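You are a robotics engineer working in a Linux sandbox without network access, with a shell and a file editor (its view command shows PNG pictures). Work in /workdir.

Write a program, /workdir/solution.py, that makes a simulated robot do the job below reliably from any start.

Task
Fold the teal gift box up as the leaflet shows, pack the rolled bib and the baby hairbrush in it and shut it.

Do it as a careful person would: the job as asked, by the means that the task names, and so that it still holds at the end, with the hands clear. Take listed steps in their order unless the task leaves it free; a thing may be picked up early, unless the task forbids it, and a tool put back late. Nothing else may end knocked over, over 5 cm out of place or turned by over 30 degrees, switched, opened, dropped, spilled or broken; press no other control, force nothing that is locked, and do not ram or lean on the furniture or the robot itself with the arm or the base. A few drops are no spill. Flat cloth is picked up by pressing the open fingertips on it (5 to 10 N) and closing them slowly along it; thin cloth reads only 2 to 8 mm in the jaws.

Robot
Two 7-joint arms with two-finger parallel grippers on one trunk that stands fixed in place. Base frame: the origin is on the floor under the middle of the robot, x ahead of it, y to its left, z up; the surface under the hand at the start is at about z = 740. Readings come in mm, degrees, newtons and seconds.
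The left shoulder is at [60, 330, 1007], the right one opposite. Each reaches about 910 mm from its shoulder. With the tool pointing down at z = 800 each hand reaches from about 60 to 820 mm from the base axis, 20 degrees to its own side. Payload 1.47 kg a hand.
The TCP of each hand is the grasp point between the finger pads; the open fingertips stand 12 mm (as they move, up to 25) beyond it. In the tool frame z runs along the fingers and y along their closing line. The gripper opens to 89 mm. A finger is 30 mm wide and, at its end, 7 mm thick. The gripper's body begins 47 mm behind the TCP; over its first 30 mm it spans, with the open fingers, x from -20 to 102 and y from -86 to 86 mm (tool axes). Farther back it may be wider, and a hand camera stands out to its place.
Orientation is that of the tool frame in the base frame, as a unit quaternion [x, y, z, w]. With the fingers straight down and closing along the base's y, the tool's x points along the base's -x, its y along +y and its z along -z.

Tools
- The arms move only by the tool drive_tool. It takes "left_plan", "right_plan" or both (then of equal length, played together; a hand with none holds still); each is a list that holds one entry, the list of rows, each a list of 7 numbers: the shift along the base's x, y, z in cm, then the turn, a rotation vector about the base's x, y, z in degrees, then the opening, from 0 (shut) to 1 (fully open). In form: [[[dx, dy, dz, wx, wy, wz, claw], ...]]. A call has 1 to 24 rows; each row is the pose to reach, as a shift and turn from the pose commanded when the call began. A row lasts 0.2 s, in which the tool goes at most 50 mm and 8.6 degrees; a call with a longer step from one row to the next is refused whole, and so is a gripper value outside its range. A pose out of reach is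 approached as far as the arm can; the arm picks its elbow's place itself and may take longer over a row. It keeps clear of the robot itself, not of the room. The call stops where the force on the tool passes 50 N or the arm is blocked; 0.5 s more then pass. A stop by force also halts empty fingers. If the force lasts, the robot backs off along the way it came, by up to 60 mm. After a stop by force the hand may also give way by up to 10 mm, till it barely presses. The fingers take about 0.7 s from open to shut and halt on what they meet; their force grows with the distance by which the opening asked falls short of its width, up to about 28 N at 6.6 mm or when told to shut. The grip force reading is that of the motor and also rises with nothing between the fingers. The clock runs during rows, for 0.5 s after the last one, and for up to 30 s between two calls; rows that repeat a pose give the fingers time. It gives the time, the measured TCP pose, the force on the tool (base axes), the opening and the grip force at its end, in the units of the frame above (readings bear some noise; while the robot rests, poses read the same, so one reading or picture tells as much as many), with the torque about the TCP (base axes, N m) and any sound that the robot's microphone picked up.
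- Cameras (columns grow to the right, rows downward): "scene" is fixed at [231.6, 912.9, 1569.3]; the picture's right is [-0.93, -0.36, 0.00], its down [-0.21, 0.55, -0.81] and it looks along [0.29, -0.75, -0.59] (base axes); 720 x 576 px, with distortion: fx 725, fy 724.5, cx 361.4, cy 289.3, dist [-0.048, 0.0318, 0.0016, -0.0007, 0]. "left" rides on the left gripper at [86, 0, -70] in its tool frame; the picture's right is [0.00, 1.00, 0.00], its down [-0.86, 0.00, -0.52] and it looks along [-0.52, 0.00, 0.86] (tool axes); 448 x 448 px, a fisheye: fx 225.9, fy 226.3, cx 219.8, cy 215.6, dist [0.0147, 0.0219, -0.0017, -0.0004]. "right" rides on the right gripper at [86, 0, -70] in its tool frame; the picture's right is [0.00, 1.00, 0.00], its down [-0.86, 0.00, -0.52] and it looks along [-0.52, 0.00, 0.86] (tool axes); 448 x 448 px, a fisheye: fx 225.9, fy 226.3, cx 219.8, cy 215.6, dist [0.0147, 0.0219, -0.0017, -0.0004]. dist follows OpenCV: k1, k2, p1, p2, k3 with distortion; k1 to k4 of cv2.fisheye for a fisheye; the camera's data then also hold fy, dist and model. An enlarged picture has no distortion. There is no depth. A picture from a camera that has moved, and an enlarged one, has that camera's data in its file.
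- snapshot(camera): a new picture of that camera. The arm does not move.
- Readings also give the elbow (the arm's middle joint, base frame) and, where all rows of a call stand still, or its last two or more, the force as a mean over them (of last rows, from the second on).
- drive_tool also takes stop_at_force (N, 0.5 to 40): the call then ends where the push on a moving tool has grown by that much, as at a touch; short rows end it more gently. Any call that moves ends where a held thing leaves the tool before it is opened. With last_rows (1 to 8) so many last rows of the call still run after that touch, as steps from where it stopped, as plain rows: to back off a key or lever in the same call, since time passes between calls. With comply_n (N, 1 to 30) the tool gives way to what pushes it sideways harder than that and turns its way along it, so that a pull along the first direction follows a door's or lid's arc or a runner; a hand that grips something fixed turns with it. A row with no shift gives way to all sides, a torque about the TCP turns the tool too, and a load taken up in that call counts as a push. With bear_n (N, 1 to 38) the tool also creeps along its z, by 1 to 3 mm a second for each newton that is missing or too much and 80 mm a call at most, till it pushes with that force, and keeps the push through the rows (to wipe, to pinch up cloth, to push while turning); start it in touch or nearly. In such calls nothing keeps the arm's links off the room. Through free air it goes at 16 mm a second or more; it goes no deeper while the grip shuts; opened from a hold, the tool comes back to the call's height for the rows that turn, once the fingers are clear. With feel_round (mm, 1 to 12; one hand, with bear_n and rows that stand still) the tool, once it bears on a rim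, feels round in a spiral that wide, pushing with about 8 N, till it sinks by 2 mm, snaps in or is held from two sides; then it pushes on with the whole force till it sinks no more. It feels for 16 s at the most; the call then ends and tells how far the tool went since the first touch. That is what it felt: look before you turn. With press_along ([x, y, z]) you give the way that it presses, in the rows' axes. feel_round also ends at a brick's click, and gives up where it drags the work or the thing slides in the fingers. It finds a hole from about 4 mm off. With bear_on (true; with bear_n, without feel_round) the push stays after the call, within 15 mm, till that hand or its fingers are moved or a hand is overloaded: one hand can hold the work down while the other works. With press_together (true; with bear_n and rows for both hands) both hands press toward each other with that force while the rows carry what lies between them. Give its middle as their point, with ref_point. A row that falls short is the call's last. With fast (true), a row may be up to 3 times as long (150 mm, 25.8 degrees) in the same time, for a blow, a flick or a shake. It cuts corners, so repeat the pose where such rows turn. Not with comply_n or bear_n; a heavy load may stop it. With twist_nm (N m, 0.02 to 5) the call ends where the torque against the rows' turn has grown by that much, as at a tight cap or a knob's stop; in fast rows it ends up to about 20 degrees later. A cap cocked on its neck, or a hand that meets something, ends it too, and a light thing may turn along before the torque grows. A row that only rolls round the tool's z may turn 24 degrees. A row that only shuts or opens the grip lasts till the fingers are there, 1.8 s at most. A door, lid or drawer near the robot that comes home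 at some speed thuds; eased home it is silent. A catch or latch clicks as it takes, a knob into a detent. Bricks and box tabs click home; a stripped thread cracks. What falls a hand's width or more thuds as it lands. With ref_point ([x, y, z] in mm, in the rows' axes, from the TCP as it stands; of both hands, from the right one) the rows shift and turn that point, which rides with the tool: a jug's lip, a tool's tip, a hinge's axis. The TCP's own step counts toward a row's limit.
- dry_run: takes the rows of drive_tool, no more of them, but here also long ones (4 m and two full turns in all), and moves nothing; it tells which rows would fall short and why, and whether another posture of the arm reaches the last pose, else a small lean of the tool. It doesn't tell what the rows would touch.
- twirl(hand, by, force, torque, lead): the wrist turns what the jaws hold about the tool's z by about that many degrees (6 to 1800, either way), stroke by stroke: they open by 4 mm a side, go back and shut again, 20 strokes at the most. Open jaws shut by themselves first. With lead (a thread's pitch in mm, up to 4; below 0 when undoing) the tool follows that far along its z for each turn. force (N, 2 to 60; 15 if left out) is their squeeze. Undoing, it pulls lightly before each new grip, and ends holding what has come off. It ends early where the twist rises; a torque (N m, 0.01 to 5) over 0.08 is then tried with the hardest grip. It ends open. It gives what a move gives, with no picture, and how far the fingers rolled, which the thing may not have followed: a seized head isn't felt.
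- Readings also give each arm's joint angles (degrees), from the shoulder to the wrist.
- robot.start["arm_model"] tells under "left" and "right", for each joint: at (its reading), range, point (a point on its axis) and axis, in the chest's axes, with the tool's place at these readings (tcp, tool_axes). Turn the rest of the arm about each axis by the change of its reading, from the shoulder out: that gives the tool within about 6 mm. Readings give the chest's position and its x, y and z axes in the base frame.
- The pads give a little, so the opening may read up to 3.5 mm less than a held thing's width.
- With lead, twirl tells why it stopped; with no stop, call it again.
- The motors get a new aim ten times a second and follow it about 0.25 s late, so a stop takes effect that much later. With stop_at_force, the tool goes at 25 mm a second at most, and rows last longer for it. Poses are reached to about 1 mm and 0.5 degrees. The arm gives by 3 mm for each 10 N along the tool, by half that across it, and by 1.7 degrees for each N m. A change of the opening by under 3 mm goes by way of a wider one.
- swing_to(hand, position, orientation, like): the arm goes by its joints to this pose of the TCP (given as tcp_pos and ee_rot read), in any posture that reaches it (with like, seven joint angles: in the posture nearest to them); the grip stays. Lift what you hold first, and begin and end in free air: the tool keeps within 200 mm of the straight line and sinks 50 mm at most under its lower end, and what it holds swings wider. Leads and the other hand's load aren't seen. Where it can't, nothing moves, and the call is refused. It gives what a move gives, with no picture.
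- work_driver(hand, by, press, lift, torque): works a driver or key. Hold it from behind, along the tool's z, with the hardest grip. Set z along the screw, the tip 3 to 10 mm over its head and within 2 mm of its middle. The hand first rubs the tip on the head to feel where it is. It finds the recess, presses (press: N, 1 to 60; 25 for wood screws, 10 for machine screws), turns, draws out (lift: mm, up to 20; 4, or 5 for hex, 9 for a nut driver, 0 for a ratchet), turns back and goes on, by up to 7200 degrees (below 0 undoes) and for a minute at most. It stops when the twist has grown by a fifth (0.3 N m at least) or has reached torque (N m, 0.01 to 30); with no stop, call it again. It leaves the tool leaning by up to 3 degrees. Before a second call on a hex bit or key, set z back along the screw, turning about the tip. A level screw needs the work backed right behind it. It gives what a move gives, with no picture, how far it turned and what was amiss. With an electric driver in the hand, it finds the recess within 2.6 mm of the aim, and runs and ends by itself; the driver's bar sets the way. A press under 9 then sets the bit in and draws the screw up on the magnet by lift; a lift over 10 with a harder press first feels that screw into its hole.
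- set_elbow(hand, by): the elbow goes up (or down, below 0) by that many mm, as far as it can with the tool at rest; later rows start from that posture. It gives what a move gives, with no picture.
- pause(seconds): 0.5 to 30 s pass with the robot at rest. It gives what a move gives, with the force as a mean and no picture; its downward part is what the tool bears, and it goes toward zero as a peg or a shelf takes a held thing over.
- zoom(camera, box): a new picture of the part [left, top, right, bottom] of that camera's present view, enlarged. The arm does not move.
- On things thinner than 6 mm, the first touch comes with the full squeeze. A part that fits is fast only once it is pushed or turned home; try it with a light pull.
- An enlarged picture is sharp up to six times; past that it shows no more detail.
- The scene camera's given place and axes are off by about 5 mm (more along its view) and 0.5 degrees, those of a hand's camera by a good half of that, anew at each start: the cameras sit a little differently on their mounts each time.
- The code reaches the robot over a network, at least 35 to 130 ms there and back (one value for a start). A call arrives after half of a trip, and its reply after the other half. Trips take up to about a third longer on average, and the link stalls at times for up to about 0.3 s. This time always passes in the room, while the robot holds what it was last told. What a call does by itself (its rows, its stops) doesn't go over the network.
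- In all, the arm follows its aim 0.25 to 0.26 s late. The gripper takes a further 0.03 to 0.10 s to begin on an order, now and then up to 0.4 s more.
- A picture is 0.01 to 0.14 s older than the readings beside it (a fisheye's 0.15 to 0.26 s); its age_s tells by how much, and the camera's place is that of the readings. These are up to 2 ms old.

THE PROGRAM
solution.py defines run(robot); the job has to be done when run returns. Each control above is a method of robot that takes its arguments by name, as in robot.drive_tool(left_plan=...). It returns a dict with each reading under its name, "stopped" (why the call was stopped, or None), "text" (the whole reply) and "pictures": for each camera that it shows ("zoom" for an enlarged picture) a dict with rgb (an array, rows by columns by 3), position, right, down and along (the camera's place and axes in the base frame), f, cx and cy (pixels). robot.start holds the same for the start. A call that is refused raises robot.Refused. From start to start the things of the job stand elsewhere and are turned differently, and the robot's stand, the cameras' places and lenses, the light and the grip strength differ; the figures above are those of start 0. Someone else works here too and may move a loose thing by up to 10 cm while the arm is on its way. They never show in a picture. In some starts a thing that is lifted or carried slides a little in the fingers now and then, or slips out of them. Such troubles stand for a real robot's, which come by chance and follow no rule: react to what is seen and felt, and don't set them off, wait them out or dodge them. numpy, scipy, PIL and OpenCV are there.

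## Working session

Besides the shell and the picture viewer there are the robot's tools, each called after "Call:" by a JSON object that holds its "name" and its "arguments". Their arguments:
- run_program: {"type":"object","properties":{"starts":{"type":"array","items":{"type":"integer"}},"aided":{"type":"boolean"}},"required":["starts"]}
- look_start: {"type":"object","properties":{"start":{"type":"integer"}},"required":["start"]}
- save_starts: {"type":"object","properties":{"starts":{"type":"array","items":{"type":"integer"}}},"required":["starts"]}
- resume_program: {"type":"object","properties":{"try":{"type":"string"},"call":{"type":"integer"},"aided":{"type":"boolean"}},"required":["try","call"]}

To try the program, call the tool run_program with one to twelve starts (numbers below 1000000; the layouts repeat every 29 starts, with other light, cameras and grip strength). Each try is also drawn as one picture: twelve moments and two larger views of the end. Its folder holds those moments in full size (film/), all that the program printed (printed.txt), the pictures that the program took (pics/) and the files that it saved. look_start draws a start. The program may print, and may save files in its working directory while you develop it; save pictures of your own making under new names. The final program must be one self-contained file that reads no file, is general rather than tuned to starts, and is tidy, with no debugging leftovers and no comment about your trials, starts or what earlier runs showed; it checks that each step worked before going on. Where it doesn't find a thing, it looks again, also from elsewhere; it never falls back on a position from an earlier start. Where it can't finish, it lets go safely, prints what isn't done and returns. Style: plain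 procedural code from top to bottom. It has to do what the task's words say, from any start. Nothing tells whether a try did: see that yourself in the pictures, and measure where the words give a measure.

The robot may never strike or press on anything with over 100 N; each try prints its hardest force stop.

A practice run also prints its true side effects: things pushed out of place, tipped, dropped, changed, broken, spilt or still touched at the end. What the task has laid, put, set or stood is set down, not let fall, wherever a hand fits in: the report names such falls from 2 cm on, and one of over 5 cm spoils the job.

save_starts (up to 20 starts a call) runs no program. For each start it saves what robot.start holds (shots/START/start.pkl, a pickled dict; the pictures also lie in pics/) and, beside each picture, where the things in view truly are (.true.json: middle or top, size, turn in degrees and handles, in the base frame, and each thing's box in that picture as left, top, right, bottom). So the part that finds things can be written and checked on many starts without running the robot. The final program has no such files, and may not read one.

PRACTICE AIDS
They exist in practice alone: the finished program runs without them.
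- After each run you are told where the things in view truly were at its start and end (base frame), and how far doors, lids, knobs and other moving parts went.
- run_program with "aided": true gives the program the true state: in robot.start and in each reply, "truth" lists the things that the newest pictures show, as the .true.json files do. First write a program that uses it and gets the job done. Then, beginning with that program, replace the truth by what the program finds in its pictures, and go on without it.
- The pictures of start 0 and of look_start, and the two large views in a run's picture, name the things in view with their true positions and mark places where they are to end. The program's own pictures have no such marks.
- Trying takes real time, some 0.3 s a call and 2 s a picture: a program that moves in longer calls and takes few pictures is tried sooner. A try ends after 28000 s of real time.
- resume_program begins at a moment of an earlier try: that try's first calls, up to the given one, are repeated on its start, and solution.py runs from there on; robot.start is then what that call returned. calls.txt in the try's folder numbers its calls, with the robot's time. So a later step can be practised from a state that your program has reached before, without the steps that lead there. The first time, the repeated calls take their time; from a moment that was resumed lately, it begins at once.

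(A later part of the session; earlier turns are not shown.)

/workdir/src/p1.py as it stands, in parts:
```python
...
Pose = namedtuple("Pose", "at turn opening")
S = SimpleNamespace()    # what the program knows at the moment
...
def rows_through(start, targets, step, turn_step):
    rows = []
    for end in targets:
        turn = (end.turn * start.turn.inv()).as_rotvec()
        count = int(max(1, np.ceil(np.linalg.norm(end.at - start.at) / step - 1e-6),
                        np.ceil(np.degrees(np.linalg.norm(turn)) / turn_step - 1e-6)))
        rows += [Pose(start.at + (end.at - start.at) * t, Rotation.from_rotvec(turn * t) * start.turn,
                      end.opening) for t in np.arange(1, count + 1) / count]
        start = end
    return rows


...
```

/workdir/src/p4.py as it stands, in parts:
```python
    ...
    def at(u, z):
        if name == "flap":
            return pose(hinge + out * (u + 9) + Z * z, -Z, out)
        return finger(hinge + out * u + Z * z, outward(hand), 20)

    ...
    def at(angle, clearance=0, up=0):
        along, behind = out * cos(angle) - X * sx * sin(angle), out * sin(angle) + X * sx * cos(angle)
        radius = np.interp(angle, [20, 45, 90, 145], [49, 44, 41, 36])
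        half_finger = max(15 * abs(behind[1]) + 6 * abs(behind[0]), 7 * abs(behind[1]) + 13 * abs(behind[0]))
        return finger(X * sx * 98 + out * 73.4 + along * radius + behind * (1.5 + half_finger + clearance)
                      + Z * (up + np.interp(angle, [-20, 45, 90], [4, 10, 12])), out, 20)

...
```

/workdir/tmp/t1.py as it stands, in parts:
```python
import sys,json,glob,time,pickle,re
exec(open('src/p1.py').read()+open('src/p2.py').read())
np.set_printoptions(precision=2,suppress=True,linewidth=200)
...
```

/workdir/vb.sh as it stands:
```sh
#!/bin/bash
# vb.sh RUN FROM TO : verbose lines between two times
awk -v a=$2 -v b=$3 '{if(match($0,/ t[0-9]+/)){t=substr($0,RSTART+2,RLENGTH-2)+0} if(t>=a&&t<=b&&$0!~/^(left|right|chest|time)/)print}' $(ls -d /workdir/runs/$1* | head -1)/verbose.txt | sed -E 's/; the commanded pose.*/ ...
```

```bash
cd /workdir && cat src/p3.py
```

```text
# ---------------------------------------------------------------- looking over the table

def way_over(hand, target):
    """The poses on the way to target, high enough to pass over the box.
    A wide turn of the wrist goes by way of the camera facing ahead."""
    start = S.aim[hand]
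    points = to_base(np.vstack([corners for corners, _ in folded(S.folds).values()] + [panel_points(S.folds)]))
    apart = np.linalg.norm((points[:, None] - np.linspace(start.at, target.at, 20))[..., :2], axis=2)
    height = points[apart.min(1) < 110, 2].max(initial=S.table) + 36
    way = [lifted(end, max(0, height - end.at[2])) for end in (start, target)]
    if (target.turn * start.turn.inv()).magnitude() > np.radians(120):
        way.insert(1, base_pose(Z, -Z, X, target.opening)._replace(at=(way[0].at + way[1].at) / 2))
    return [reachable(hand, p) for p in way + [target]]


def travel(targets):
    """Go to poses in the air; a hand that draws back to its own side goes first."""
    def draws_back(hand):
        start, end = (p.at - p.turn.apply(Z * WRIST) for p in (S.aim[hand], targets[hand]))
        return (end - start)[1] * SIDEWAYS[hand] > 0

    first = [hand for hand in targets if draws_back(hand)]
    for hands in (first, [hand for hand in targets if hand not in first]):
        if hands:
            move({hand: way_over(hand, targets[hand]) for hand in hands}, hold=1, free=True)


def note_things(views):
    for name in LOOKS:
        place, score = find_thing(name, views)
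        if score > SURE:
            S.things[name] = place


def search_table(name):
    """Look for a thing from several places all over the table."""
    for x, y, tilt in ((520, 130, 0), (470, 420, 0), (740, 450, 25), (740, 200, 25)):
        travel({hand: base_pose(vec(x, y * SIDEWAYS[hand], S.table + 240), lean(-X, tilt), X)
                for hand in HANDS})
        place, score = find_thing(name, [look(hand) for hand in HANDS])
        if score > SURE:
            S.things[name] = place
            return
    raise Hitch(f"the {name} is nowhere to be seen")


def survey():
    """Find everything. Seeing the blank from opposite sides also shows how the cameras sit."""
    move({hand: S.aim[hand]._replace(at=vec(460, 250 * SIDEWAYS[hand], S.table + 290), opening=0)
          for hand in HANDS}, free=True)
    views = []
    for x, toward, tilt, roll in ((540, -X, 22, -160), (560, X, 0, 15)):
        for hand in HANDS:
            swing(hand, base_pose(vec(x, 210 * SIDEWAYS[hand], S.table + 260), lean(toward, tilt), toward),
                  [15, 15, 0, 100, 0, 80, roll])
        wait(.5)
        views += [look(hand) for hand in HANDS]
    find_blank(views)
    fit_box(views, calibrate=True)
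    if fit_box(views, calibrate=True) < 800 or not box_fits(views):
        S.mounts = {hand: np.zeros(6) for hand in HANDS}
        raise Hitch("the flat blank was not seen clearly")
    S.edge = find_edge(views)
    note_things(views)
    for name in LOOKS:
        if name not in S.things:
            search_table(name)
    S.clutter = find_clutter(views)


def overview():
    """Pictures of the whole box from both hands."""
    x, y, _ = to_base((0, 65, 0))
    travel({hand: base_pose(vec(np.clip(x, 430, 560), y + 130 * sy, S.table + 250), lean(Y * sy, 12), Y * sy)
            for hand, sy in SIDEWAYS.items()})
    return [look(hand) for hand in HANDS]


# ---------------------------------------------------------------- carrying the bib and the brush

def grasp_pose(name, hand, place):
    """The open hand round a thing, and by how much it has to lean to reach there."""
    offset, thickness = GRIPS[name]
    axis = vec(cos(place[2]), sin(place[2]), 0)
    spot = vec(*place[:2], S.table) + axis * offset
    axis *= np.sign(axis @ (spot - shoulder(hand)))
    leans = grid(np.arange(0, 46, 3), spread(24, 3))
    for ahead, aside in sorted(leans, key=lambda a: a[0] + 2.5 * abs(a[1])):
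        along = unit(-Z + axis * tan(ahead) + np.cross(Z, axis) * tan(aside))
        if reach_short(hand, spot - along * WRIST) < 0:
            tip = spot + Z * (1.5 + 15 * sin(ahead) + (thickness / 2 + 7) * abs(sin(aside)))
            return base_pose(tip, along, axis, thickness)._replace(opening=thickness + 24), ahead + abs(aside)
    raise Hitch(f"the {name} lies out of reach")


def nearer_hand(place):
    return min(HANDS, key=lambda hand: reach_short(hand, vec(*place[:2], 0)))


def hover_over(name):
    """Bring the nearer hand over a thing and look till it is right above it."""
    for _ in range(5):
        hand = nearer_hand(S.things[name])
        aside = SIDEWAYS[other(hand)]
        y = aside * max(300, aside * S.things[name][1] + 320)
        travel({other(hand): base_pose(vec(500, y, S.table + 240), lean(Y * aside, 12), Y * aside),
                hand: lifted(grasp_pose(name, hand, S.things[name])[0], HOVER)})
        place, score = find_thing(name, [look(hand)], S.things[name])
        if score < SURE:
            search_table(name)
            continue
        off, S.things[name] = np.linalg.norm(place[:2] - S.things[name][:2]), place
        if off < 15:
            return hand
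    raise Hitch(f"the {name} could not be made out")


def pick(name):
    """Take hold of a thing where it lies; gives the hand."""
    hand = hover_over(name)
    for _ in range(3):
        grasp = grasp_pose(name, hand, S.things[name])[0]
        travel({hand: lifted(grasp, 70)})
        place, score = find_thing(name, [look(hand)], S.things[name])
        if score < SURE:
            raise Hitch(f"the {name} is no longer under the hand")
        off, S.things[name] = np.linalg.norm(place[:2] - S.things[name][:2]), place
        if off < 8:
            break
    floor = 3 * (gap(vec(*place)[None], S.place[None], BLANK_AREA)[0, 0] < 0)
    grasp = lifted(grasp_pose(name, hand, place)[0], floor)
    if move({hand: [lifted(grasp, 60), grasp]}, step=15, stop_at_force=8):
        if measured(hand).at[2] > grasp.at[2] + 5:
            raise Hitch(f"a finger met something beside the {name}")
    move({hand: S.aim[hand]._replace(opening=0)}, hold=3)
    if not .55 < width(hand) / GRIPS[name][1] < 1.35:
        move({hand: grasp}, hold=2)
        raise Hitch(f"the {name} is not between the fingers")
    S.held = SimpleNamespace(name=name, hand=hand, origin=S.aim[hand], floor=floor)
    return hand


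def set_down(target):
    """Lower the held thing onto target and let go. False if something is in its way."""
    hand, name = S.held.hand, S.held.name
    move({hand: way_over(hand, lifted(target, CARRY))}, step=35, free=True)
    if move({hand: lifted(target, -1)}, step=15, stop_at_force=6):
        if measured(hand).at[2] > target.at[2] + 20:
            return False
    S.held = None
    move({hand: S.aim[hand]._replace(opening=GRIPS[name][1] + 16)}, hold=3, free=True)
    move({hand: reachable(hand, lifted(S.aim[hand], HOVER))}, hold=1, free=True)
    return True


def carry(name, goal, floor=0):
    """Move a thing to a goal (x, y, heading of its long axis either way) and look at it there."""
    hand = pick(name)
    place, grasp = S.things[name], S.held.origin
    x = grasp.turn.apply(X)
    change = goal[2] - np.degrees(np.arctan2(x[1], x[0]))
    change -= (place[2] - goal[2] + change + 90) % 180 - 90
    turn = Rotation.from_rotvec(Z * change, degrees=True)
    at = vec(*goal[:2], floor - S.held.floor) + turn.apply(grasp.at - vec(*place[:2], 0))
    target = Pose(at, turn * grasp.turn, 0)
    move({hand: lifted(grasp, 12)}, step=6)
    move({hand: lifted(grasp, CARRY)}, step=20)
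    if width(hand) < .5 * GRIPS[name][1]:
        raise Hitch(f"the {name} slipped out")
    if not set_down(target):
        raise Hitch(f"the {name} met something on its way down")
    S.things[name] = vec(*goal[:2], place[2] + change)
    place, score = find_thing(name, [look(hand)], S.things[name])
    if score < SURE:
        raise Hitch(f"the {name} is not where it was put")
    S.things[name] = place


def free_spot(name, box_places):
    """A clear place near the thing, in easy reach and away from the box at all these places."""
    start = S.things[name]
    spots = grid(np.arange(300, 740, 20), start[1] + spread(300, 20), [0, -45, 45])
    outlines = placed(rim(72, 45, 0, squareness=.3), spots, 1)
    points = outlines.reshape(-1, 3)
    room = np.minimum(gap(points, box_places, WORK_AREA).min(0), past_edge(points))
    for place in [place for thing, place in S.things.items() if thing != name]:
        room = np.minimum(room, gap(points, place[None], THING_AREA)[0])
    room = np.minimum(room.reshape(len(spots), -1).min(1), gap(S.clutter, spots, THING_AREA).min(1, initial=99) - 15)
    far = reach_short(nearer_hand(start), spots) + 20
    cost = (np.linalg.norm(spots[:, :2] - start[:2], axis=1) + abs(spots[:, 2]) / 3
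            + 3 * np.maximum(0, 20 - room) + 1000 * ((room < 0) | (far > 0)))
    if cost.min() > 1000:
        raise Hitch(f"there is no free spot for the {name}")
    return spots[np.argmin(cost)]


def bring_near(name):
    """Move a thing that only a leaning hand reaches to where an upright one can take it."""
    if grasp_pose(name, nearer_hand(S.things[name]), S.things[name])[1] > 15:
        carry(name, free_spot(name, S.place[None]))


# ---------------------------------------------------------------- a place to work

def way_to(places):
    """The places that the blank passes when it is slid to these."""
    return [S.place + (places - S.place) * t for t in (.25, .5, .75, 1)]


def in_the_way(points, places):
    """How deep points lie in the blank's way to each place, or in the fingers' way there."""
    gaps = [gap(points, passed, BLANK_AREA) for passed in way_to(places)[:-1]] + [gap(points, places, WORK_AREA)]
    return np.maximum(0, 6 - np.min(gaps, 0).min(1, initial=99))


def awkwardness(places, margin):
    """By how many mm each place fails to suit the folding, with a margin for error."""
    wrists = {S.F: [(172, -93, 0), (135, -213, 0), (0, -205, 0), (0, 85, 0)],
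              S.L: [(135, 213, 0), (160, 308, 0), (0, 435, 0), (0, 10, 0)]}
    faults = [reach_short(hand, placed(spots, places, S.side)) for hand, spots in wrists.items()]
    lifted_edges = past_edge(placed([(-149.5, -6, 0), (-137, 215, 0)], places, S.side))
    faults.append(np.minimum(lifted_edges + 8, 16 - lifted_edges))
    faults.append(-past_edge(placed([(-80, -130, 0), (-80, 270, 0)], places, S.side)))
    faults.append(2 * abs(places[:, 2:]) - 32)
    return np.maximum(0, np.hstack(faults) + margin).sum(1)


def choose_place():
    """Where to fold the box, and the things that have to make way for it."""
    places = np.r_[S.place[None], grid(np.arange(400, 640, 6), spread(230, 10), spread(12, 4))]
    stays = np.arange(len(places)) == 0
    cost = (30 * awkwardness(places, np.where(stays, 0, 7)[:, None]) + 3 * abs(places[:, 2])
            + np.maximum(0, 460 - places[:, 0]) + 80 * ~stays
            + np.linalg.norm((places - S.place) * (1, 1, 3), axis=1) / 2)
    best = np.argsort(cost)[:1500]
    places, cost = places[best], cost[best]
    near = gap(S.clutter, places[::50], WORK_AREA).min(0) < 100
    cost += 25 * in_the_way(S.clutter[near], places)
    blocking = {name: in_the_way(placed(rim(68, 23, 0, squareness=.3), place[None], 1)[0], places)
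                + in_the_way(placed(rim(74, 29, 0, squareness=.3), place[None], 1)[0], places) * ~stays[best]
                for name, place in S.things.items()}
    choice = np.argmin(cost + 150 * sum(depth > 0 for depth in blocking.values()))
    return places[choice], [name for name, depth in blocking.items() if depth[choice] > 0]


def slide_blank(goal, push=12):
    """Slide the flat blank to goal under a fingertip of each hand."""
    count = int(np.linalg.norm((goal - S.place) * (1, 1, 4)) / 15) + 3
    way = S.place + (goal - S.place) * np.linspace(0, 1, count)[:, None]
    spots = {}
    for hand, ys in ((S.F, (-165, -100, -30)), (S.L, (285, 230, 160, 100))):
        options = grid([0, 70, -70], ys, [3])
        faults = np.maximum(20 - past_edge(placed(options, way, S.side)),
                            reach_short(hand, placed(options + 93 * outward(hand), way, S.side))).max(0)
        merit = abs(options[:, 1]) - abs(options[:, 0]) / 3 - 50 * np.maximum(0, faults)
        spots[hand] = options[np.argmax(merit)]

    def touching(hand):
        return finger(spots[hand], outward(hand), 20)

    travel({hand: lifted(touching(hand), 80) for hand in HANDS})
    see_box([look(hand) for hand in HANDS])
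    if np.linalg.norm(S.place - way[0]) > 10:
        return
    move({hand: lifted(touching(hand), 5) for hand in HANDS}, free=True)
    move({hand: [touching(hand), loaded(hand, touching(hand), Z * push)] for hand in HANDS}, step=5)
    paths = {hand: [] for hand in HANDS}
    for place in way[1:]:
        before = {hand: touching(hand).at for hand in HANDS}
        S.place = place
        for hand in HANDS:
            heading = unit(touching(hand).at - before[hand] + 1e-6) @ box_axes(place)
            paths[hand].append(loaded(hand, touching(hand), push * (Z - .37 * heading)))
    move({hand: paths[hand] + [loaded(hand, touching(hand), Z * push)] for hand in HANDS})
    move({hand: [touching(hand), lifted(touching(hand), 70)] for hand in HANDS}, free=True)


def arrange():
    """Bring the blank to where both hands can work all round it."""
    for _ in range(7):
        views = overview()
        see_box(views)
        note_things(views)
        goal, blocking = choose_place()
        if blocking:
            carry(blocking[0], free_spot(blocking[0], np.vstack([S.place] + way_to(goal))))
        elif np.allclose(goal, S.place):
            for name in LOOKS:
                bring_near(name)
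            return
        else:
            slide_blank(goal)
    raise Hitch("the blank does not stay in a good place")


# ---------------------------------------------------------------- pinning the card

def lookout(hand, y):
    """The pose from which a hand looks down on the box while the other one works at y."""
    return pose(vec(0, y, 220) + outward(hand) * 75, lean(outward(hand), 12), outward(hand))


def inspect(*moved):
    """Look at the pinned box with the free hand."""
    hand = other(S.pin.hand)
    travel({hand: lookout(hand, S.pin.point[1])})
    see_box([look(hand)], *moved)


def pinning(load=(0, 0, 0)):
    return loaded(S.pin.hand, S.pin.pose, vec(*load) + Z * S.pin.push)


def unpin():
    if S.pin:
        hand, target, S.pin = S.pin.hand, S.pin.pose, None
        move({hand: [target, lifted(target, 80)]}, step=20, free=True)


def pin(hand, point, push=25):
    """Press the card onto the table at a point, unless that hand does so already."""
    if S.pin and (S.pin.hand, S.pin.point) == (hand, point):
        return
    unpin()
    S.pin = SimpleNamespace(hand=hand, point=point, push=push, pose=None)
    travel({other(hand): lookout(other(hand), point[1]),
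            hand: lifted(finger(point, outward(hand)), 110 - point[2])})
    inspect()
    target = finger(point, outward(hand))
    move({hand: [lifted(target, 70 - point[2] / 2), lifted(target, 5)]}, free=True)
    S.pin.pose = target
    move({hand: [target, pinning()]}, step=6, hold=1)
    inspect()
    if np.linalg.norm(finger(point, outward(hand)).at - S.pin.pose.at) > 8 or force(hand)[2] < push / 2:
        raise Hitch("the finger does not pin the card where it should")
```

```bash
cd /workdir && cat src/p4.py
```

```text
# ---------------------------------------------------------------- folding

def edge_at(angle, length):
    """Where a panel's lower outer corner is, out from its hinge and above the table."""
    return vec(length * cos(angle) + 1.5 * sin(angle), 1.5 + length * sin(angle) - 1.5 * cos(angle))


def lift_edge(hand, at, out, length, torque, end, springy=16, push=16, rise=0):
    """Start a flat panel's fold: a finger pushes on its cut edge toward the hinge and climbs,
    so that friction takes the edge along. at(out, up) gives the finger's pose. The wall on
    which the panel hangs may rise with it by an angle."""
    holder, touch, trim = S.pin.hand, length + 6, 0

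    def leaning(n):
        return {hand: loaded(hand, at(touch - trim, 0), Z * 2 + out * n), holder: pinning(-out * n * .7)}

    move({hand: [at(touch + 9, 90), at(touch + 9, 3)]}, free=True)
    for _ in range(3):
        move({hand: [at(touch + 7, 1), at(touch + 6, 0), loaded(hand, at(touch + 5, 0), Z * 2),
                     loaded(hand, at(touch + 2, 0), Z * 2 + out), leaning(2)[hand]], holder: pinning()})
        move(leaning(push * .6), step=2, hold=2)
        trim += np.clip((push * .6 - force(hand) @ out) / 1.4, -4, 4)
        move(leaning(push), step=2, hold=2)
        reached = 0
        for angles in ([0, 1, 2, 4, 6, 9, 12, 16, 20, 25, 30], np.linspace(30, end, 7)[1:]):
            paths = {hand: [], holder: []}
            for angle in angles:
                wall = np.interp(angle, [24, 42], [0, rise])
                effort = push * (1 - wall / 33)
                slant = wall + angle - np.degrees(np.arcsin(torque * min(1, angle / springy) / effort / length))
                load = effort * (out * cos(slant) + Z * sin(slant))
                u, z = edge_at(wall + angle, length) + 53 * vec(cos(wall) - 1, sin(wall)) - (0, .6 * wall)
                paths[hand].append(loaded(hand, at(u + 6 - trim - sin(angle), z), load))
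                paths[holder].append(pinning(-out * (load @ out) * .7))
            move(paths, hold=2)
            if force(hand) @ unit(load) < 4:
                break
            reached = angles[-1]
        move({hand: [at(touch - trim + 8, z - 5), at(touch - trim + 16, 4)], holder: pinning()},
             step=15, free=True)
        if reached:
            return


def fold_panel(name, y, length, torque, end, dwell, enough):
    """Crease a panel that lies flat by bending it to end, so that it springs back to enough."""
    hand, out = other(S.pin.hand), PANELS[name].outward
    hinge = vec(PANELS[name].hinge[0], y, 0)

    def at(u, z):
        if name == "flap":
            return pose(hinge + out * (u + 9) + Z * z, -Z, out)
        return finger(hinge + out * u + Z * z, outward(hand), 20)

    def pushing(angle):
        u, z = edge_at(angle, np.interp(angle, [80, 110], [length, length - 11]))
        load = out / max(z, 18) if angle < 60 else (out * sin(angle) - Z * cos(angle)) / np.hypot(u, z)
        return loaded(hand, at(u + np.interp(angle, [60, 85], [12, 6]),
                               max(3, z - np.interp(angle, [60, 85, 110], [14, 11, 0]))), load * torque)

    if S.folds.get(name, 0) < 14:
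        lift_edge(hand, at, out, length, torque, 48)
    else:
        move({hand: [at(length + 22, 90), at(length + 22, 4)]}, free=True)
    move({hand: [pushing(angle) for angle in (15, 22, 30, 37, 44, 52, 60)]}, hold=2)
    move({hand: [pushing(angle) for angle in (*range(70, end - 5, 10), end - 4, end)]}, hold=2)
    wait(dwell)
    clear = max(24, edge_at(end * .45, length)[0] + 14)
    move({hand: [pushing(angle) for angle in range(end - 20, min(90, end - 45), -15)]
          + [at(clear, 47), at(clear, 100)]}, free=True)
    inspect(name)
    if S.folds[name] < enough:
        raise Hitch(f"the {name} stays at only {S.folds[name]:.0f} degrees")


def fold_side(sx):
    pin(S.L, (0, 6, 3))
    fold_panel(END[sx] + " side", -6, 53, 170, 148, 7, 70)


def fold_wing(sx):
    pin(S.F, (0, 200, 3), 22)
    fold_panel(END[sx] + " wing", 215, 45, 150, 162, 3, 80)


def fold_flap():
    """The flap is creased only lightly: its spring against the front wall keeps the lid shut."""
    pin(S.F, (0, 200, 3), 22)
    fold_panel("flap", 272.5, 45, 200, 102, 3, 42)


def sweep_ear(hand, sx, start, end, dwell):
    """Turn an ear of a standing side inward with a finger, from the angle start to end."""
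    out = outward(hand)

    def at(angle, clearance=0, up=0):
        along, behind = out * cos(angle) - X * sx * sin(angle), out * sin(angle) + X * sx * cos(angle)
        radius = np.interp(angle, [20, 45, 90, 145], [49, 44, 41, 36])
        half_finger = max(15 * abs(behind[1]) + 6 * abs(behind[0]), 7 * abs(behind[1]) + 13 * abs(behind[0]))
        return finger(X * sx * 98 + out * 73.4 + along * radius + behind * (1.5 + half_finger + clearance)
                      + Z * (up + np.interp(angle, [-20, 45, 90], [4, 10, 12])), out, 20)

    move({hand: [at(start, 14, 70), at(start, 14)]}, free=True)
    angles = (-20, -10, 0, 10, 20, 30, 45, 60, 75, 90, 105, 120, 135, 148, (148 + end) / 2, end)
    move({hand: [at(angle) for angle in angles if angle >= start]}, hold=1)
    wait(dwell)
    move({hand: [at(angle) for angle in (150, 130, 110, 90, 70)] + [at(65, up=70)]}, free=True)


def fold_ear(sx, wall):
    hand = S.F if wall == "front" else S.L
    name = f"{END[sx]} {wall} ear"
    pin(other(hand), (0, 6 if wall == "front" else -6, 3))
    sweep_ear(hand, sx, -20, 148, 2)
    S.folds[name] = 80
    inspect(name)
    if S.folds[name] < 45 or S.folds[END[sx] + " side"] < 68:
        raise Hitch(f"the {name} still stands out")
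    S.folds[name] = 80


def curl_inner_wall():
    """Crease the top of the front wall while that still lies flat; standing, it has no room for it.
    Of the two hinges there, the inner one takes the crease if the wall rises a little with them."""
    pin(S.L, (0, 35, 3))
    hand, torque = S.F, 225

    def at(u, z):
        return pose((0, -85.5 - u, z), -Z, -Y)

    def chain(wall, top, length=50):
        bend = wall + top - min(top / 2, 20)
        return (53 * vec(cos(wall), sin(wall)) + 7 * vec(cos(bend), sin(bend)) + edge_at(wall + top, length))

    def on_edge(wall, top):
        u, z = chain(wall, top)
        return loaded(hand, at(u + 6, max(2, z - 14)), -Y * torque / max(z, 35) * min(1, top / 30))

    def on_face(wall, top):
        u, z = chain(wall, top, 36)
        return loaded(hand, at(u + 6, z), -(Y * sin(wall + top) + Z * cos(wall + top)) * torque / 43)

    if S.folds.get("wall top", 0) < 12:
        lift_edge(hand, lambda u, z: at(u + 56.5, z), -Y, 53.5, torque, 54, 28, 14, 13)
    else:
        move({hand: [at(132, 90), at(132, 4)]}, free=True)
    move({hand: [on_edge(0, 12), on_edge(2, 22), on_edge(6, 32), on_edge(10, 42)], S.L: pinning(Y * 3)},
         step=6, hold=1)
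    move({hand: [on_edge(10, 55), on_edge(10, 68), on_face(10, 80)]}, step=6, hold=1)
    move({hand: [on_face(8, 95), on_face(5, 110), on_face(0, 125)], S.L: pinning()}, step=6, hold=1)
    move({hand: [on_face(0, top) for top in (140, 155, 165)]}, step=6, hold=1)
    wait(6)
    move({hand: [on_face(0, top) for top in (145, 125, 105, 85)] + [at(85, 50), at(85, 95)]}, free=True)
    S.folds["inner wall"] = 6
    inspect("wall top")
    if S.folds["wall top"] < 70:
        raise Hitch("the inner wall does not stand up")


def straighten_side(sx):
    def at(x, z):
        return pose((sx * (x + 15), -50, z), -Z, X)

    move({S.F: [pose((0, -120, 100), -Z, X), at(118, 90), at(118, 38), at(104, 38)]}, free=True)
    move({S.F: at(96.5, 38)}, step=3, hold=2)
    move({S.F: [at(118, 38), at(118, 90)]}, free=True)


def astride(y, z, opening, tilt):
    """The open front hand with its outer fingertip at y, z."""
    return pose(vec(0, y, z) + opening / 2 * vec(0, cos(tilt), sin(tilt)), lean(-Y, tilt), X, opening)


def stand_front_up():
    """Lift the front wall by the inner wall, then push it upright with the outer finger."""
    def holding(angle, opening, up=0):
        along = lean(Y, angle / 2)
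        return pose(vec(0, -76.5 - 53 * cos(angle), 1.5 + 53 * sin(angle)) - along * (32 + up), along, X, opening)

    def pushing(angle, opening=88):
        tilt = np.interp(angle, [20, 60], [15, 30])
        radius, drop = np.interp(angle, [15, 60], [53, 42]), np.interp(angle, [15, 60], [11, 0])
        y = -76.5 - radius * cos(angle) - 1.5 * sin(angle) + drop * tan(tilt) / 2
        return loaded(S.F, astride(y, 1.5 + radius * sin(angle) - drop, opening, tilt),
                      -4 * (Y * sin(angle) + Z * cos(angle)))

    travel({S.F: pose((0, -130, 170), -Z, X)})
    start = min(55, S.folds.get("front wall", 0) - 15)
    if start < 10:
        for sx in END:
            straighten_side(sx)
        move({S.F: [holding(0, 50, 50), holding(0, 50)]})
        move({S.F: holding(0, 0)}, hold=4)
        move({S.F: [holding(angle, 0) for angle in (4, 10, 18, 26, 34, 40)]}, hold=3)
        move({S.F: [holding(30, 0), holding(20, 0)]})
        move({S.F: astride(-155, 40, 88, 5)}, step=8)
        move({S.F: astride(-138, 4, 88, 15)}, step=10)
    else:
        move({S.F: [lifted(pushing(start), 70), pushing(start)]}, step=20)
    move({S.F: [pushing(angle) for angle in (15, 22, 30, 38, 46, 54, 62, 68, 74) if angle > start]},
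         step=8, hold=1)
    move({S.F: [pushing(78, opening) for opening in (75, 60, 48)]}, step=8, hold=2)


def roll_inner_wall():
    """Turn the inner wall down with the inner finger and pinch it flat; True if that worked.
    Its tabs scrape over the floor, so the hand pulls as well, and rocks to ease the friction."""
    for stage in ((-85, 36, 46, 25), (-84, 32, 44, 21), (-83, 27, 42, 16), (-81, 21, 37, 9), (-80, 14, 31, 0)):
        move({S.F: loaded(S.F, astride(*stage), Z * 4)}, step=4, turn_step=3, hold=1)
        if np.linalg.norm(force(S.F)) > 30:
            return False
    move({S.F: astride(-82, 6, 30, -2)}, step=4, hold=1)
    move({S.F: S.aim[S.F]._replace(opening=0)}, hold=3)
    for tilt in (-2, 7) * 5:
        pinch = astride(-78, 6, max(9, width(S.F) - 4), tilt)._replace(opening=0)
        move({S.F: loaded(S.F, pinch, Y * 18 - Z * 3), S.L: pinning(Z * 6 - Y * 12)},
             step=5, turn_step=3, hold=2)
        if width(S.F) < 12:
            break
    move({S.F: astride(-78, 6, width(S.F), 0)._replace(opening=0), S.L: pinning()}, step=5, hold=2)
    return width(S.F) < 12


def lock_front():
    """Stand the front wall up and roll the inner wall over the ears till its tabs click into the slots."""
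    pin(S.L, (0, 35, 3))
    move({S.L: pinning()}, hold=1, bear_n=S.pin.push - 2, bear_on=True, press_along=[0, 0, -1])
    stand_front_up()
    flat = roll_inner_wall()
    move({S.F: lifted(S.aim[S.F], 2)._replace(opening=45)}, hold=2)
    move({S.F: lifted(S.aim[S.F], 75)}, free=True)
    if flat and S.clicks < 2:
        seat = finger((0, -75, 56), -Y, 0)
        travel({S.F: lifted(seat, 25)})
        move({S.F: [seat, loaded(S.F, seat, Z * 15)]}, step=5, hold=3)
        move({S.F: [seat, lifted(seat, 25)]}, step=15, free=True)
    S.folds.update({"front wall": 90, "wall top": 85, "inner wall": 95 if flat else 40})
    inspect("front wall")
    if not (flat and S.clicks and S.folds["front wall"] > 62):
        raise Hitch("the tabs did not click into their slots")
    S.folds.update({name: 89.5 for name in S.folds if "side" in name or "front" in name})
    S.locked = True


# ---------------------------------------------------------------- packing and shutting

def packed(name):
    """Whether a thing lies flat in the box, clear of where the wings and the flap come down."""
    half_length, half_width = {"bib": (65, 23), "brush": (67, 18)}[name]
    outline = to_box(placed(rim(half_length, half_width, 0, squareness=.5), S.things[name][None], 1)[0])
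    return np.all(abs(outline[:, :2] - (0, 2)) < (81, 56))


def pack(name, y):
    unpin()
    see_box(overview())
    hover_over(name)
    bring_near(name)
    carry(name, vec(*to_base((0, y, 0))[:2], S.place[2]), 3)
    if not packed(name):
        raise Hitch(f"the {name} does not lie well in the box")


def brace_front():
    """Lay the finger's slanting end on the front wall's outer edge: it holds the box down and back."""
    pin(S.F, (0, -78, 50), 18)


def pushing_lid(angle, deeper=0):
    """A finger on the lid's outside, with the lid at this angle from upright."""
    tilt, radius = np.interp(angle, [30, 66], [25, 0]), np.interp(angle, [0, 40], [95, 52])
    normal, lid = Y * cos(angle) + Z * sin(angle), Z * cos(angle) - Y * sin(angle)
    if angle >= 0:
        spot = vec(0, 76.5, 54.5) + lid * radius
    elif angle >= -25:
        spot = vec(0, 76.5, 1.5) + lid * np.interp(angle, [-25, 0], [174, 53 + radius])
    else:
        spot = vec(0, 76.5, 1.5) + lid * 196 + lean(Y, tilt) * 22
    tip = spot + normal * (1.5 - deeper) + (Y * cos(tilt) - Z * sin(tilt)) * 15
    return loaded(S.L, pose(tip, lean(Y, tilt), Y), normal * 200 / radius * (angle > 0))


def push_lid(*angles, step):
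    move({S.L: [pushing_lid(angle) for angle in angles]}, step=step, hold=1)
    if np.linalg.norm(force(S.L)) > 20:
        raise Hitch("the lid is jammed")


def stand_lid_up():
    """Get behind the leaning lid and push it upright, and the back wall with it."""
    angles = [angle for angle in range(-80, 1, 10) if angle > S.folds["back wall"] - 112]
    behind = pushing_lid(angles[0])
    travel({S.L: behind._replace(at=behind.at + box_axes(S.place) @ Y * 35)})
    push_lid(*angles, step=20)


def haul_lid():
    """Lift the lid off the table by a wing, which creases the back wall's foot."""
    def holding(angle, opening, up=0):
        along = lean(Y, 22 - .7 * angle)
        lid, inward = Y * cos(angle) + Z * sin(angle), Z * cos(angle) - Y * sin(angle)
        return pose(vec(-91, 76.5, 1.5) + lid * 140 + inward * 20 - along * up, along, Y, opening)

    move({S.L: [holding(0, 45, 80), holding(0, 45)]})
    move({S.L: holding(0, 0)}, hold=4)
    if width(S.L) < 1.5:
        raise Hitch("the wing is not between the fingers")
    move({S.L: [holding(angle, 0) for angle in np.linspace(0, 62, 12)[1:]]}, hold=2)
    wait(4)
    move({S.L: holding(62, 45)}, hold=2)
    move({S.L: [holding(62, 45, 50), finger((0, 250, 230), Y)]}, free=True)
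    S.folds["back wall"] = 18
    see_box([look(S.L)], "back wall")
    if S.folds["back wall"] < 9:
        raise Hitch("the lid fell back onto the table")


def raise_back():
    """Turn the back ears well in and fold the back wall up against them. Let go, it leans back."""
    brace_front()
    if S.folds.get("back wall", 0) < 9:
        for sx in END:
            sweep_ear(S.L, sx, 60, 164, 3)
            S.folds[END[sx] + " back ear"] = 95
        haul_lid()
    stand_lid_up()
    wait(3)
    move({S.L: [pushing_lid(angle) for angle in range(-10, -61, -10)]
          + [finger((0, 320, 80), Y), finger((0, 300, 230), Y)]}, step=25, free=True)
    S.folds["back wall"] = 38
    inspect("back wall", "lid")
    if S.folds["back wall"] < 22:
        raise Hitch("the back wall has not taken its crease")


def lid_gap():
    """Look by how many degrees the lid falls short of being shut."""
    unpin()
    views = overview()
    states = [{"back wall": wall, "lid": lid, "flap": np.interp(wall + lid, [145, 155, 180], [60, 112, 88])}
              for wall in (*range(30, 81, 10), 89) for lid in (*range(0, 81, 10), 85, 91)]
    S.folds.update(min(states, key=lambda state: misfit(views, state) - (state["back wall"] + state["lid"]) / 4))
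    return 180 - S.folds["back wall"] - S.folds["lid"]


def tuck_lid():
    """One hand pushes the lid over while the other backs the box and tucks the flap in."""
    def tucking(y, z, tilt=15):
        return pose(vec(0, y, z) - (Y * cos(tilt) + Z * sin(tilt)) * 15, lean(-Y, tilt), -Y)

    brace_front()
    stand_lid_up()
    push_lid(10, 20, 30, 40, step=20)
    brace, S.pin = S.pin.pose, None
    move({S.F: [brace, tucking(-86, 52, 25), tucking(-84, 45, 25), tucking(-79, 35, 25)]}, step=8)
    push_lid(46, 52, 58, 62, 66, step=8)
    move({S.F: [tucking(-105, 60, 20), tucking(-102, 76)]}, step=20)
    for y, z in ((-90, 73), (-82, 70), (-74, 68), (-64, 67)):
        move({S.F: loaded(S.F, tucking(y, z), -Y * 3)}, step=4, hold=1)
    for angle in (70, 74, 78):
        push_lid(angle, step=2)
    move({S.F: [tucking(-110, 75), tucking(-105, 40, 25), tucking(-79, 35, 25)]}, step=12)


def shut_lid():
    if lid_gap() > 25:
        tuck_lid()
    else:
        see_box([look(hand) for hand in HANDS])
        travel({S.L: lifted(pushing_lid(66), 25)})
    push_lid(82, 86, 90, step=2)
    wait(5)
    move({S.L: [pushing_lid(90, -6), pushing_lid(90, -60)]}, step=8, free=True)
    wait(3)
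    if lid_gap() > 7:
        raise Hitch("the lid stands open")


# ---------------------------------------------------------------- the job

def back_off():
    """Put down what is held, let go of the card and lift both hands clear."""
    if S.pin and pins(S.pin.hand) and force(S.pin.hand)[2] > 8:
        move({S.pin.hand: S.pin.pose}, step=8)
    S.pin = None
    slipped = S.held and width(S.held.hand) < .5 * GRIPS[S.held.name][1] and S.held.hand
    if slipped:
        S.things[S.held.name][:2] = measured(slipped).at[:2]
        S.held = None
    if S.held:
        hand, origin = S.held.hand, S.held.origin
        move({hand: lifted(S.aim[hand], origin.at[2] + CARRY - S.aim[hand].at[2])})
        set_down(origin)
    for hand in HANDS:
        if S.aim[hand].opening < width(hand) - 1.5:
            move({hand: measured(hand)._replace(opening=width(hand) + 16)}, hold=3)
    for hand in sorted(HANDS, key=lambda hand: -measured(hand).at[2]):
        up = lifted(measured(hand), max(0, S.table + 250 - measured(hand).at[2]))
        aside = np.clip(200 - up.at[1] * SIDEWAYS[hand], 0, 90) * SIDEWAYS[hand]
        move({hand: [reachable(hand, p) for p in (up, up._replace(at=up.at + Y * aside))]}, step=25, free=True)
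    if slipped:
        note_things([look(slipped)])


def attempt(what, step, arguments):
    for _ in range(4):
        try:
            step(*arguments)
            return True
        except (Hitch, S.robot.Refused) as hitch:
            print(f"Could not {what}: {hitch}")
        for _ in range(3):
            try:
                back_off()
                break
            except (Hitch, S.robot.Refused) as hitch:
                print(f"While backing off: {hitch}")
    return False


STEPS = [
    ("find the blank, the bib and the hairbrush", survey),
    ("bring the blank and the things within reach", arrange),
    ("fold the far side up", fold_side, 1),
    ("fold the near side up", fold_side, -1),
    ("turn the far front ear in", fold_ear, 1, "front"),
    ("turn the near front ear in", fold_ear, -1, "front"),
    ("turn the far back ear in", fold_ear, 1, "back"),
    ("turn the near back ear in", fold_ear, -1, "back"),
    ("crease the top of the front wall", curl_inner_wall),
    ("fold the front wall up and lock it", lock_front),
    ("fold the lid's flap", fold_flap),
    ("fold the lid's far wing", fold_wing, 1),
    ("fold the lid's near wing", fold_wing, -1),
    ("fold the back wall up", raise_back),
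    ("pack the bib", pack, "bib", 28),
    ("pack the hairbrush", pack, "brush", -26),
    ("shut the lid", shut_lid)]


def run(robot):
    begin(robot)
    for number, (what, step, *arguments) in enumerate(STEPS):
        if not attempt(what, step, arguments):
            print("Not done: " + "; ".join(entry[0] for entry in STEPS[number:]))
            return
    print("The box is folded, packed and shut.")
```

```bash
cd /workdir && sed -n '/== 11/,/== 12/p' runs/060_start1/log.txt | cut -c1-220; ./vb.sh 060_start1 359 385 150
```

```text
== 11 fold the lid's far wing t359.2 |box 0 -1 2 y0.2 t0 fw=90 wt=84 iw=96 f=59 ns=89 nfe=90 nbe=83 fs=89 ffe=90 fbe=82
   ! stopped in row 7 (left hand): the force on the tool passed its limit at 50 N (the readings are from after the stop); the commanded
# Could not fold the lid's far wing: a hand was stopped in row 7 (left hand): the force on the tool passed its limit at 50 N (the readings are from after the stop); the commanded pose is now the measured one
  see(pin) t374 [568.9 -37.    1.8] n348 mis 1/2101 err -0.1 1.0 y-0.2 f=61/59
  see(pin) t379 [569.3 -36.8   1.9] n368 mis 10/1606 err 0.3 0.2 y-0.1 f=61/59
  see(fold_panel) t407 [570.7 -38.2   2.9] n308 mis 15/1473 err -0.2 0.8 y-0.1 fw=95/95 f=61/59
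== 12 fold the lid's near wing t407.4 |box 0 -1 2 y0.1 t0 fw=90 wt=84 iw=96 f=59 ns=89 nfe=90 nbe=82 fs=89 ffe=90 fbe=82 fw=95
inspect:974 t359|F -1.9 199.4 8.9 F -0 -1 21|L 1.2 274.0 220.1 F -0 0 1 |box -1 -0 2 y0.0 t0 fw=90 wt=84 iw=96 f=59 ns=89 nbe=83 fs=89 
  see(fold_panel) t359 [568.8 -36.8   1.8] n382 mis 9/1638 err -0.2 1.2 y-0.2 f=61/59
== 11 fold the lid's far wing t359.2 |box 0 -1 2 y0.2 t0 fw=90 wt=84 iw=96 f=59 ns=89 nbe=83 fs=89 
   ! stopped in row 7 (left hand): the force on the tool passed its limit at 50 N (the readings are from after the stop); the commanded
lift_edge:1022 t362|F -2.0 198.0 9.4 F -1 0 3|L 149.1 215.4 5.4 F 0 -0 1 |box 0 -1 1 y0.2 t0 fw=90 wt=84 iw=96 f=59 ns=89 nbe=83 fs=89 
# Could not fold the lid's far wing: a hand was stopped in row 7 (left hand): the force on the tool passed its limit at 50 N (the readings are from af
back_off:1405 t365|F -6.7 107.3 228.1 F 0 0 -1|L 149.3 215.6 5.4 F -0 -1 0 |box 0 -1 2 y0.2 t0 fw=90 wt=84 iw=96 f=59 ns=89 nbe=83 fs=89 
back_off:1405 t368|F -6.6 107.5 227.9 F -0 0 -0|L 147.4 223.0 225.6 F -0 0 0 |box 0 -1 2 y0.2 t0 fw=90 wt=84 iw=96 f=59 ns=89 nbe=83 fs=89 
pin:994 t371|F -6.0 107.5 228.1 F -1 -0 0|L 1.6 277.4 220.9 F 0 -1 -0 |box 0 -1 2 y0.2 t0 fw=90 wt=84 iw=96 f=59 ns=89 nbe=83 fs=89 
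pin:994 t373|F 4.4 199.8 113.4 F -0 -0 -0|L 1.6 277.5 220.9 F -0 -0 0 |box 0 -1 2 y0.2 t0 fw=90 wt=84 iw=96 f=59 ns=89 nbe=83 fs=89 
inspect:974 t374|F 4.4 199.8 113.2 F -0 -0 0|L -1.0 274.7 220.6 F 1 0 0 |box 0 -1 2 y0.2 t0 fw=90 wt=84 iw=96 f=59 ns=89 nbe=83 fs=89 
  see(pin) t374 [568.9 -37.    1.8] n348 mis 1/2101 err -0.1 1.0 y-0.2 f=61/59
pin:998 t376|F -2.8 202.3 13.3 F -1 -1 0|L -1.0 275.0 220.6 F 1 0 0 |box 0 -1 2 y0.2 t0 fw=90 wt=84 iw=96 f=59 ns=89 nbe=83 fs=89 
pin:1000 t378|F 0.3 200.0 8.8 F -0 1 20|L -1.3 274.9 220.8 F 1 0 0 |box 0 0 1 y0.2 t0 fw=90 wt=84 iw=96 f=59 ns=89 nbe=83 fs=89 
inspect:974 t379|F 0.3 200.0 8.8 F 0 -0 19|L -0.6 275.0 220.2 F 1 0 -0 |box 0 0 1 y0.2 t0 fw=90 wt=84 iw=96 f=59 ns=89 nbe=83 fs=89 
  see(pin) t379 [569.3 -36.8   1.9] n368 mis 10/1606 err 0.3 0.2 y-0.1 f=61/59
lift_edge:1022 t382|F 0.4 199.8 8.8 F -0 1 19|L 152.8 214.5 9.2 F 0 -1 -0 |box -0 -0 1 y0.1 t0 fw=90 wt=84 iw=96 f=59 ns=89 nbe=83 fs=89 
lift_edge:1024 t384|F 0.3 199.8 8.8 F -1 2 19|L 143.9 214.3 5.4 F 4 -1 2 |box -0 -0 2 y0.1 t0 fw=90 wt=84 iw=96 f=59 ns=89 nbe=83 fs=89 
lift_edge:1026 t385|F 0.4 199.8 8.8 F -5 2 19|L 143.0 214.5 5.3 F 9 1 3 |box -0 -0 2 y0.1 t0 fw=90 wt=84 iw=96 f=59 ns=89 nbe=83 fs=89 
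```

```bash
cd /workdir && for s in 1 4 5 8; do echo "## $s"; sed -n '/== 14/,/== 16/p' runs/060_start$s/log.txt | grep -v '^  see' | cut -c1-110; done
```

```text
## 1
== 14 pack the bib t516.2 |box 1 0 1 y-0.5 t0 fw=90 wt=85 iw=94 bw=38 f=58 ns=89 nfe=90 nbe=96 nw=90 fs=89 ffe
  find bib [756.2 326.4 352.5] 0.99 err [-3.8 -1.6] -4
  find bib [756.3 325.3 177.7] 1.00 err [-3.7 -2.7] 2
  find bib [755.3 325.6  -1.6] 0.99 err [-4.7 -2.4] 2
  find bib [573.6  -8.9   4.8] 1.00 err [-5.4  1.1] 3
== 15 pack the hairbrush t553.4 |box 0 -0 1 y-0.6 t0 fw=90 wt=85 iw=94 bw=38 f=58 ns=89 nfe=90 nbe=96 nw=90 fs
  find brush [ 623.4 -352.8   50.4] 0.95 err [ 0.4 -2.8] 1
  find brush [ 623.7 -352.4   50.3] 0.95 err [ 0.7 -2.4] 1
  find brush [ 624.1 -352.1   50.5] 0.94 err [ 1.1 -2.1] 1
  find brush [578.9 -63.1   3.4] 0.91 err [-2.1 -1.1] 0
== 16 shut the lid t586.5 |box -0 -1 1 y-0.5 t0 fw=90 wt=85 iw=94 bw=38 f=58 ns=89 nfe=90 nbe=96 nw=90 fs=89 f
## 4
== 14 pack the bib t493.0 |box -1 -0 1 y-0.1 t0 fw=90 wt=85 iw=94 bw=37 f=59 ns=89 nfe=90 nbe=95 nw=91 fs=89 f
  find bib [562.4 400.6 178.8] 1.00 err [-3.6 -3.4] -1
  find bib [561.8 400.7  -1.1] 1.00 err [-4.2 -3.3] -1
  find bib [561.  401.1 178.8] 0.99 err [-5.  -2.9] -1
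  find bib [568.4  14.8 173.9] 0.98 err [-5.6 -3.2] -1
== 15 pack the hairbrush t527.4 |box -0 -1 1 y-0.1 t0 fw=90 wt=85 iw=94 bw=37 f=59 ns=89 nfe=90 nbe=95 nw=91 f
  find brush [ 536.4 -323.7  277.6] 0.97 err [-0.6  2.3] -0
  find brush [ 536.8 -324.2  277.2] 0.97 err [-0.2  1.8] -1
  find brush [ 535.7 -325.4  278.8] 0.96 err [-1.3  0.6] 1
  find brush [570.  -36.3  -5.2] 0.92 err [-1.  -0.3] -0
== 16 shut the lid t558.4 |box -0 -1 1 y-0.2 t0 fw=90 wt=85 iw=94 bw=37 f=59 ns=89 nfe=90 nbe=95 nw=91 fs=89 f
## 5
== 14 pack the bib t542.5 |box -3 1 1 y-0.2 t0 fw=90 wt=84 iw=95 bw=38 f=58 ns=89 nfe=91 nbe=95 nw=91 fs=89 ff
  find bib [720.4 325.9  -0.6] 1.00 err [-4.6  1.9] -1
  find bib [720.6 324.3 179.5] 1.00 err [-4.4  0.3] -0
  find bib [720.3 326.3 180.4] 1.00 err [-4.7  2.3] 0
  find bib [569.8 -30.5 184. ] 0.98 err [-5.2 -1.5] 3
== 15 pack the hairbrush t575.1 |box -0 -0 1 y0.0 t0 fw=90 wt=84 iw=95 bw=37 f=58 ns=89 nfe=90 nbe=95 nw=91 fs
  find brush [ 713.2 -415.5  177.9] 0.93 err [-0.8 -0.5] -2
  find brush [ 712.6 -415.7  178.1] 0.94 err [-1.4 -0.7] -2
  find brush [ 714.8 -415.   177.7] 0.81 err [ 0.8 -0. ] -2
  find brush [566.1 -82.3 180.2] 0.86 err [-2.9  1.7] 0
== 16 shut the lid t606.9 |box -1 -0 1 y0.0 t0 fw=90 wt=84 iw=95 bw=37 f=58 ns=89 nfe=90 nbe=95 nw=91 fs=89 ff
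## 8
== 14 pack the bib t463.4 |box -1 -1 1 y0.4 t0 fw=90 wt=85 iw=94 bw=38 f=57 ns=89 nfe=90 nbe=93 nw=90 fs=89 ff
  find bib [568.1 397.2 296.2] 1.00 err [-2.9  3.2] 2
  find bib [569.7 397.8 115.1] 1.00 err [-1.3  3.8] 1
  find bib [570.5 399.3 293.6] 1.00 err [-0.5  5.3] -0
  find bib [558.   -5.2   2. ] 1.00 err [-4.   3.8] 0
== 15 pack the hairbrush t501.6 |box -0 -1 1 y0.6 t0 fw=90 wt=86 iw=94 bw=37 f=57 ns=89 nfe=90 nbe=93 nw=90 fs
  find brush [ 561.3 -320.6  330.5] 0.96 err [-2.7  2.4] 0
  find brush [ 562.8 -321.8  330.1] 0.96 err [-1.2  1.2] 0
  find brush [ 561.6 -321.   330. ] 0.94 err [-2.4  2. ] 0
  find brush [559.4 -62.5   2.4] 0.91 err [-4.6  1.5] 0
== 16 shut the lid t531.1 |box -0 -1 1 y0.6 t0 fw=90 wt=86 iw=94 bw=37 f=57 ns=89 nfe=90 nbe=93 nw=90 fs=89 ff
```

```bash
cd /workdir && python3 - <<'E'
p='src/p1.py';s=open(p).read()
old='''        rows += [Pose(start.at + (end.at - start.at) * t, Rotation.from_rotvec(turn * t) * start.turn,
                      end.opening) for t in np.arange(1, count + 1) / count]
'''
new='''        steps = list(range(1, count + 1))
        if (start.at - end.at)[2] / count > 20 and end.at[2] < S.table + 50:   # ease down to the table
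            steps[-1:] = count - .45, count - .15, count
        rows += [Pose(start.at + (end.at - start.at) * t, Rotation.from_rotvec(turn * t) * start.turn,
                      end.opening) for t in np.divide(steps, count)]
'''
assert old in s
open(p,'w').write(s.replace(old,new))
E
echo > src/e.py; ./b.sh; cp -r src /tmp/src_060; cat b.sh lg.sh
```

```text
01:39:51
#!/bin/bash
cd /workdir; cat src/p[0-9].py src/hook.py src/e.py > solution.py; python3 -m py_compile solution.py; date +%T
#!/bin/bash
# lg.sh RUNGLOB : problems only
for d in /workdir/runs/$1*; do echo "### $(basename $d)"; awk '/^==/{h=$0; if($2=="end")print; next} /^#|!|choose|Traceback|Error|lid gap/{ if($0~/heard: click, click/)next; if(h!=""){print substr(h,1,50); h=""} print }' $d/log.txt | sed -E 's/; the commanded pose is now the measured one//; s/the commanded pose is now the me.*//' | cut -c1-170; done
```

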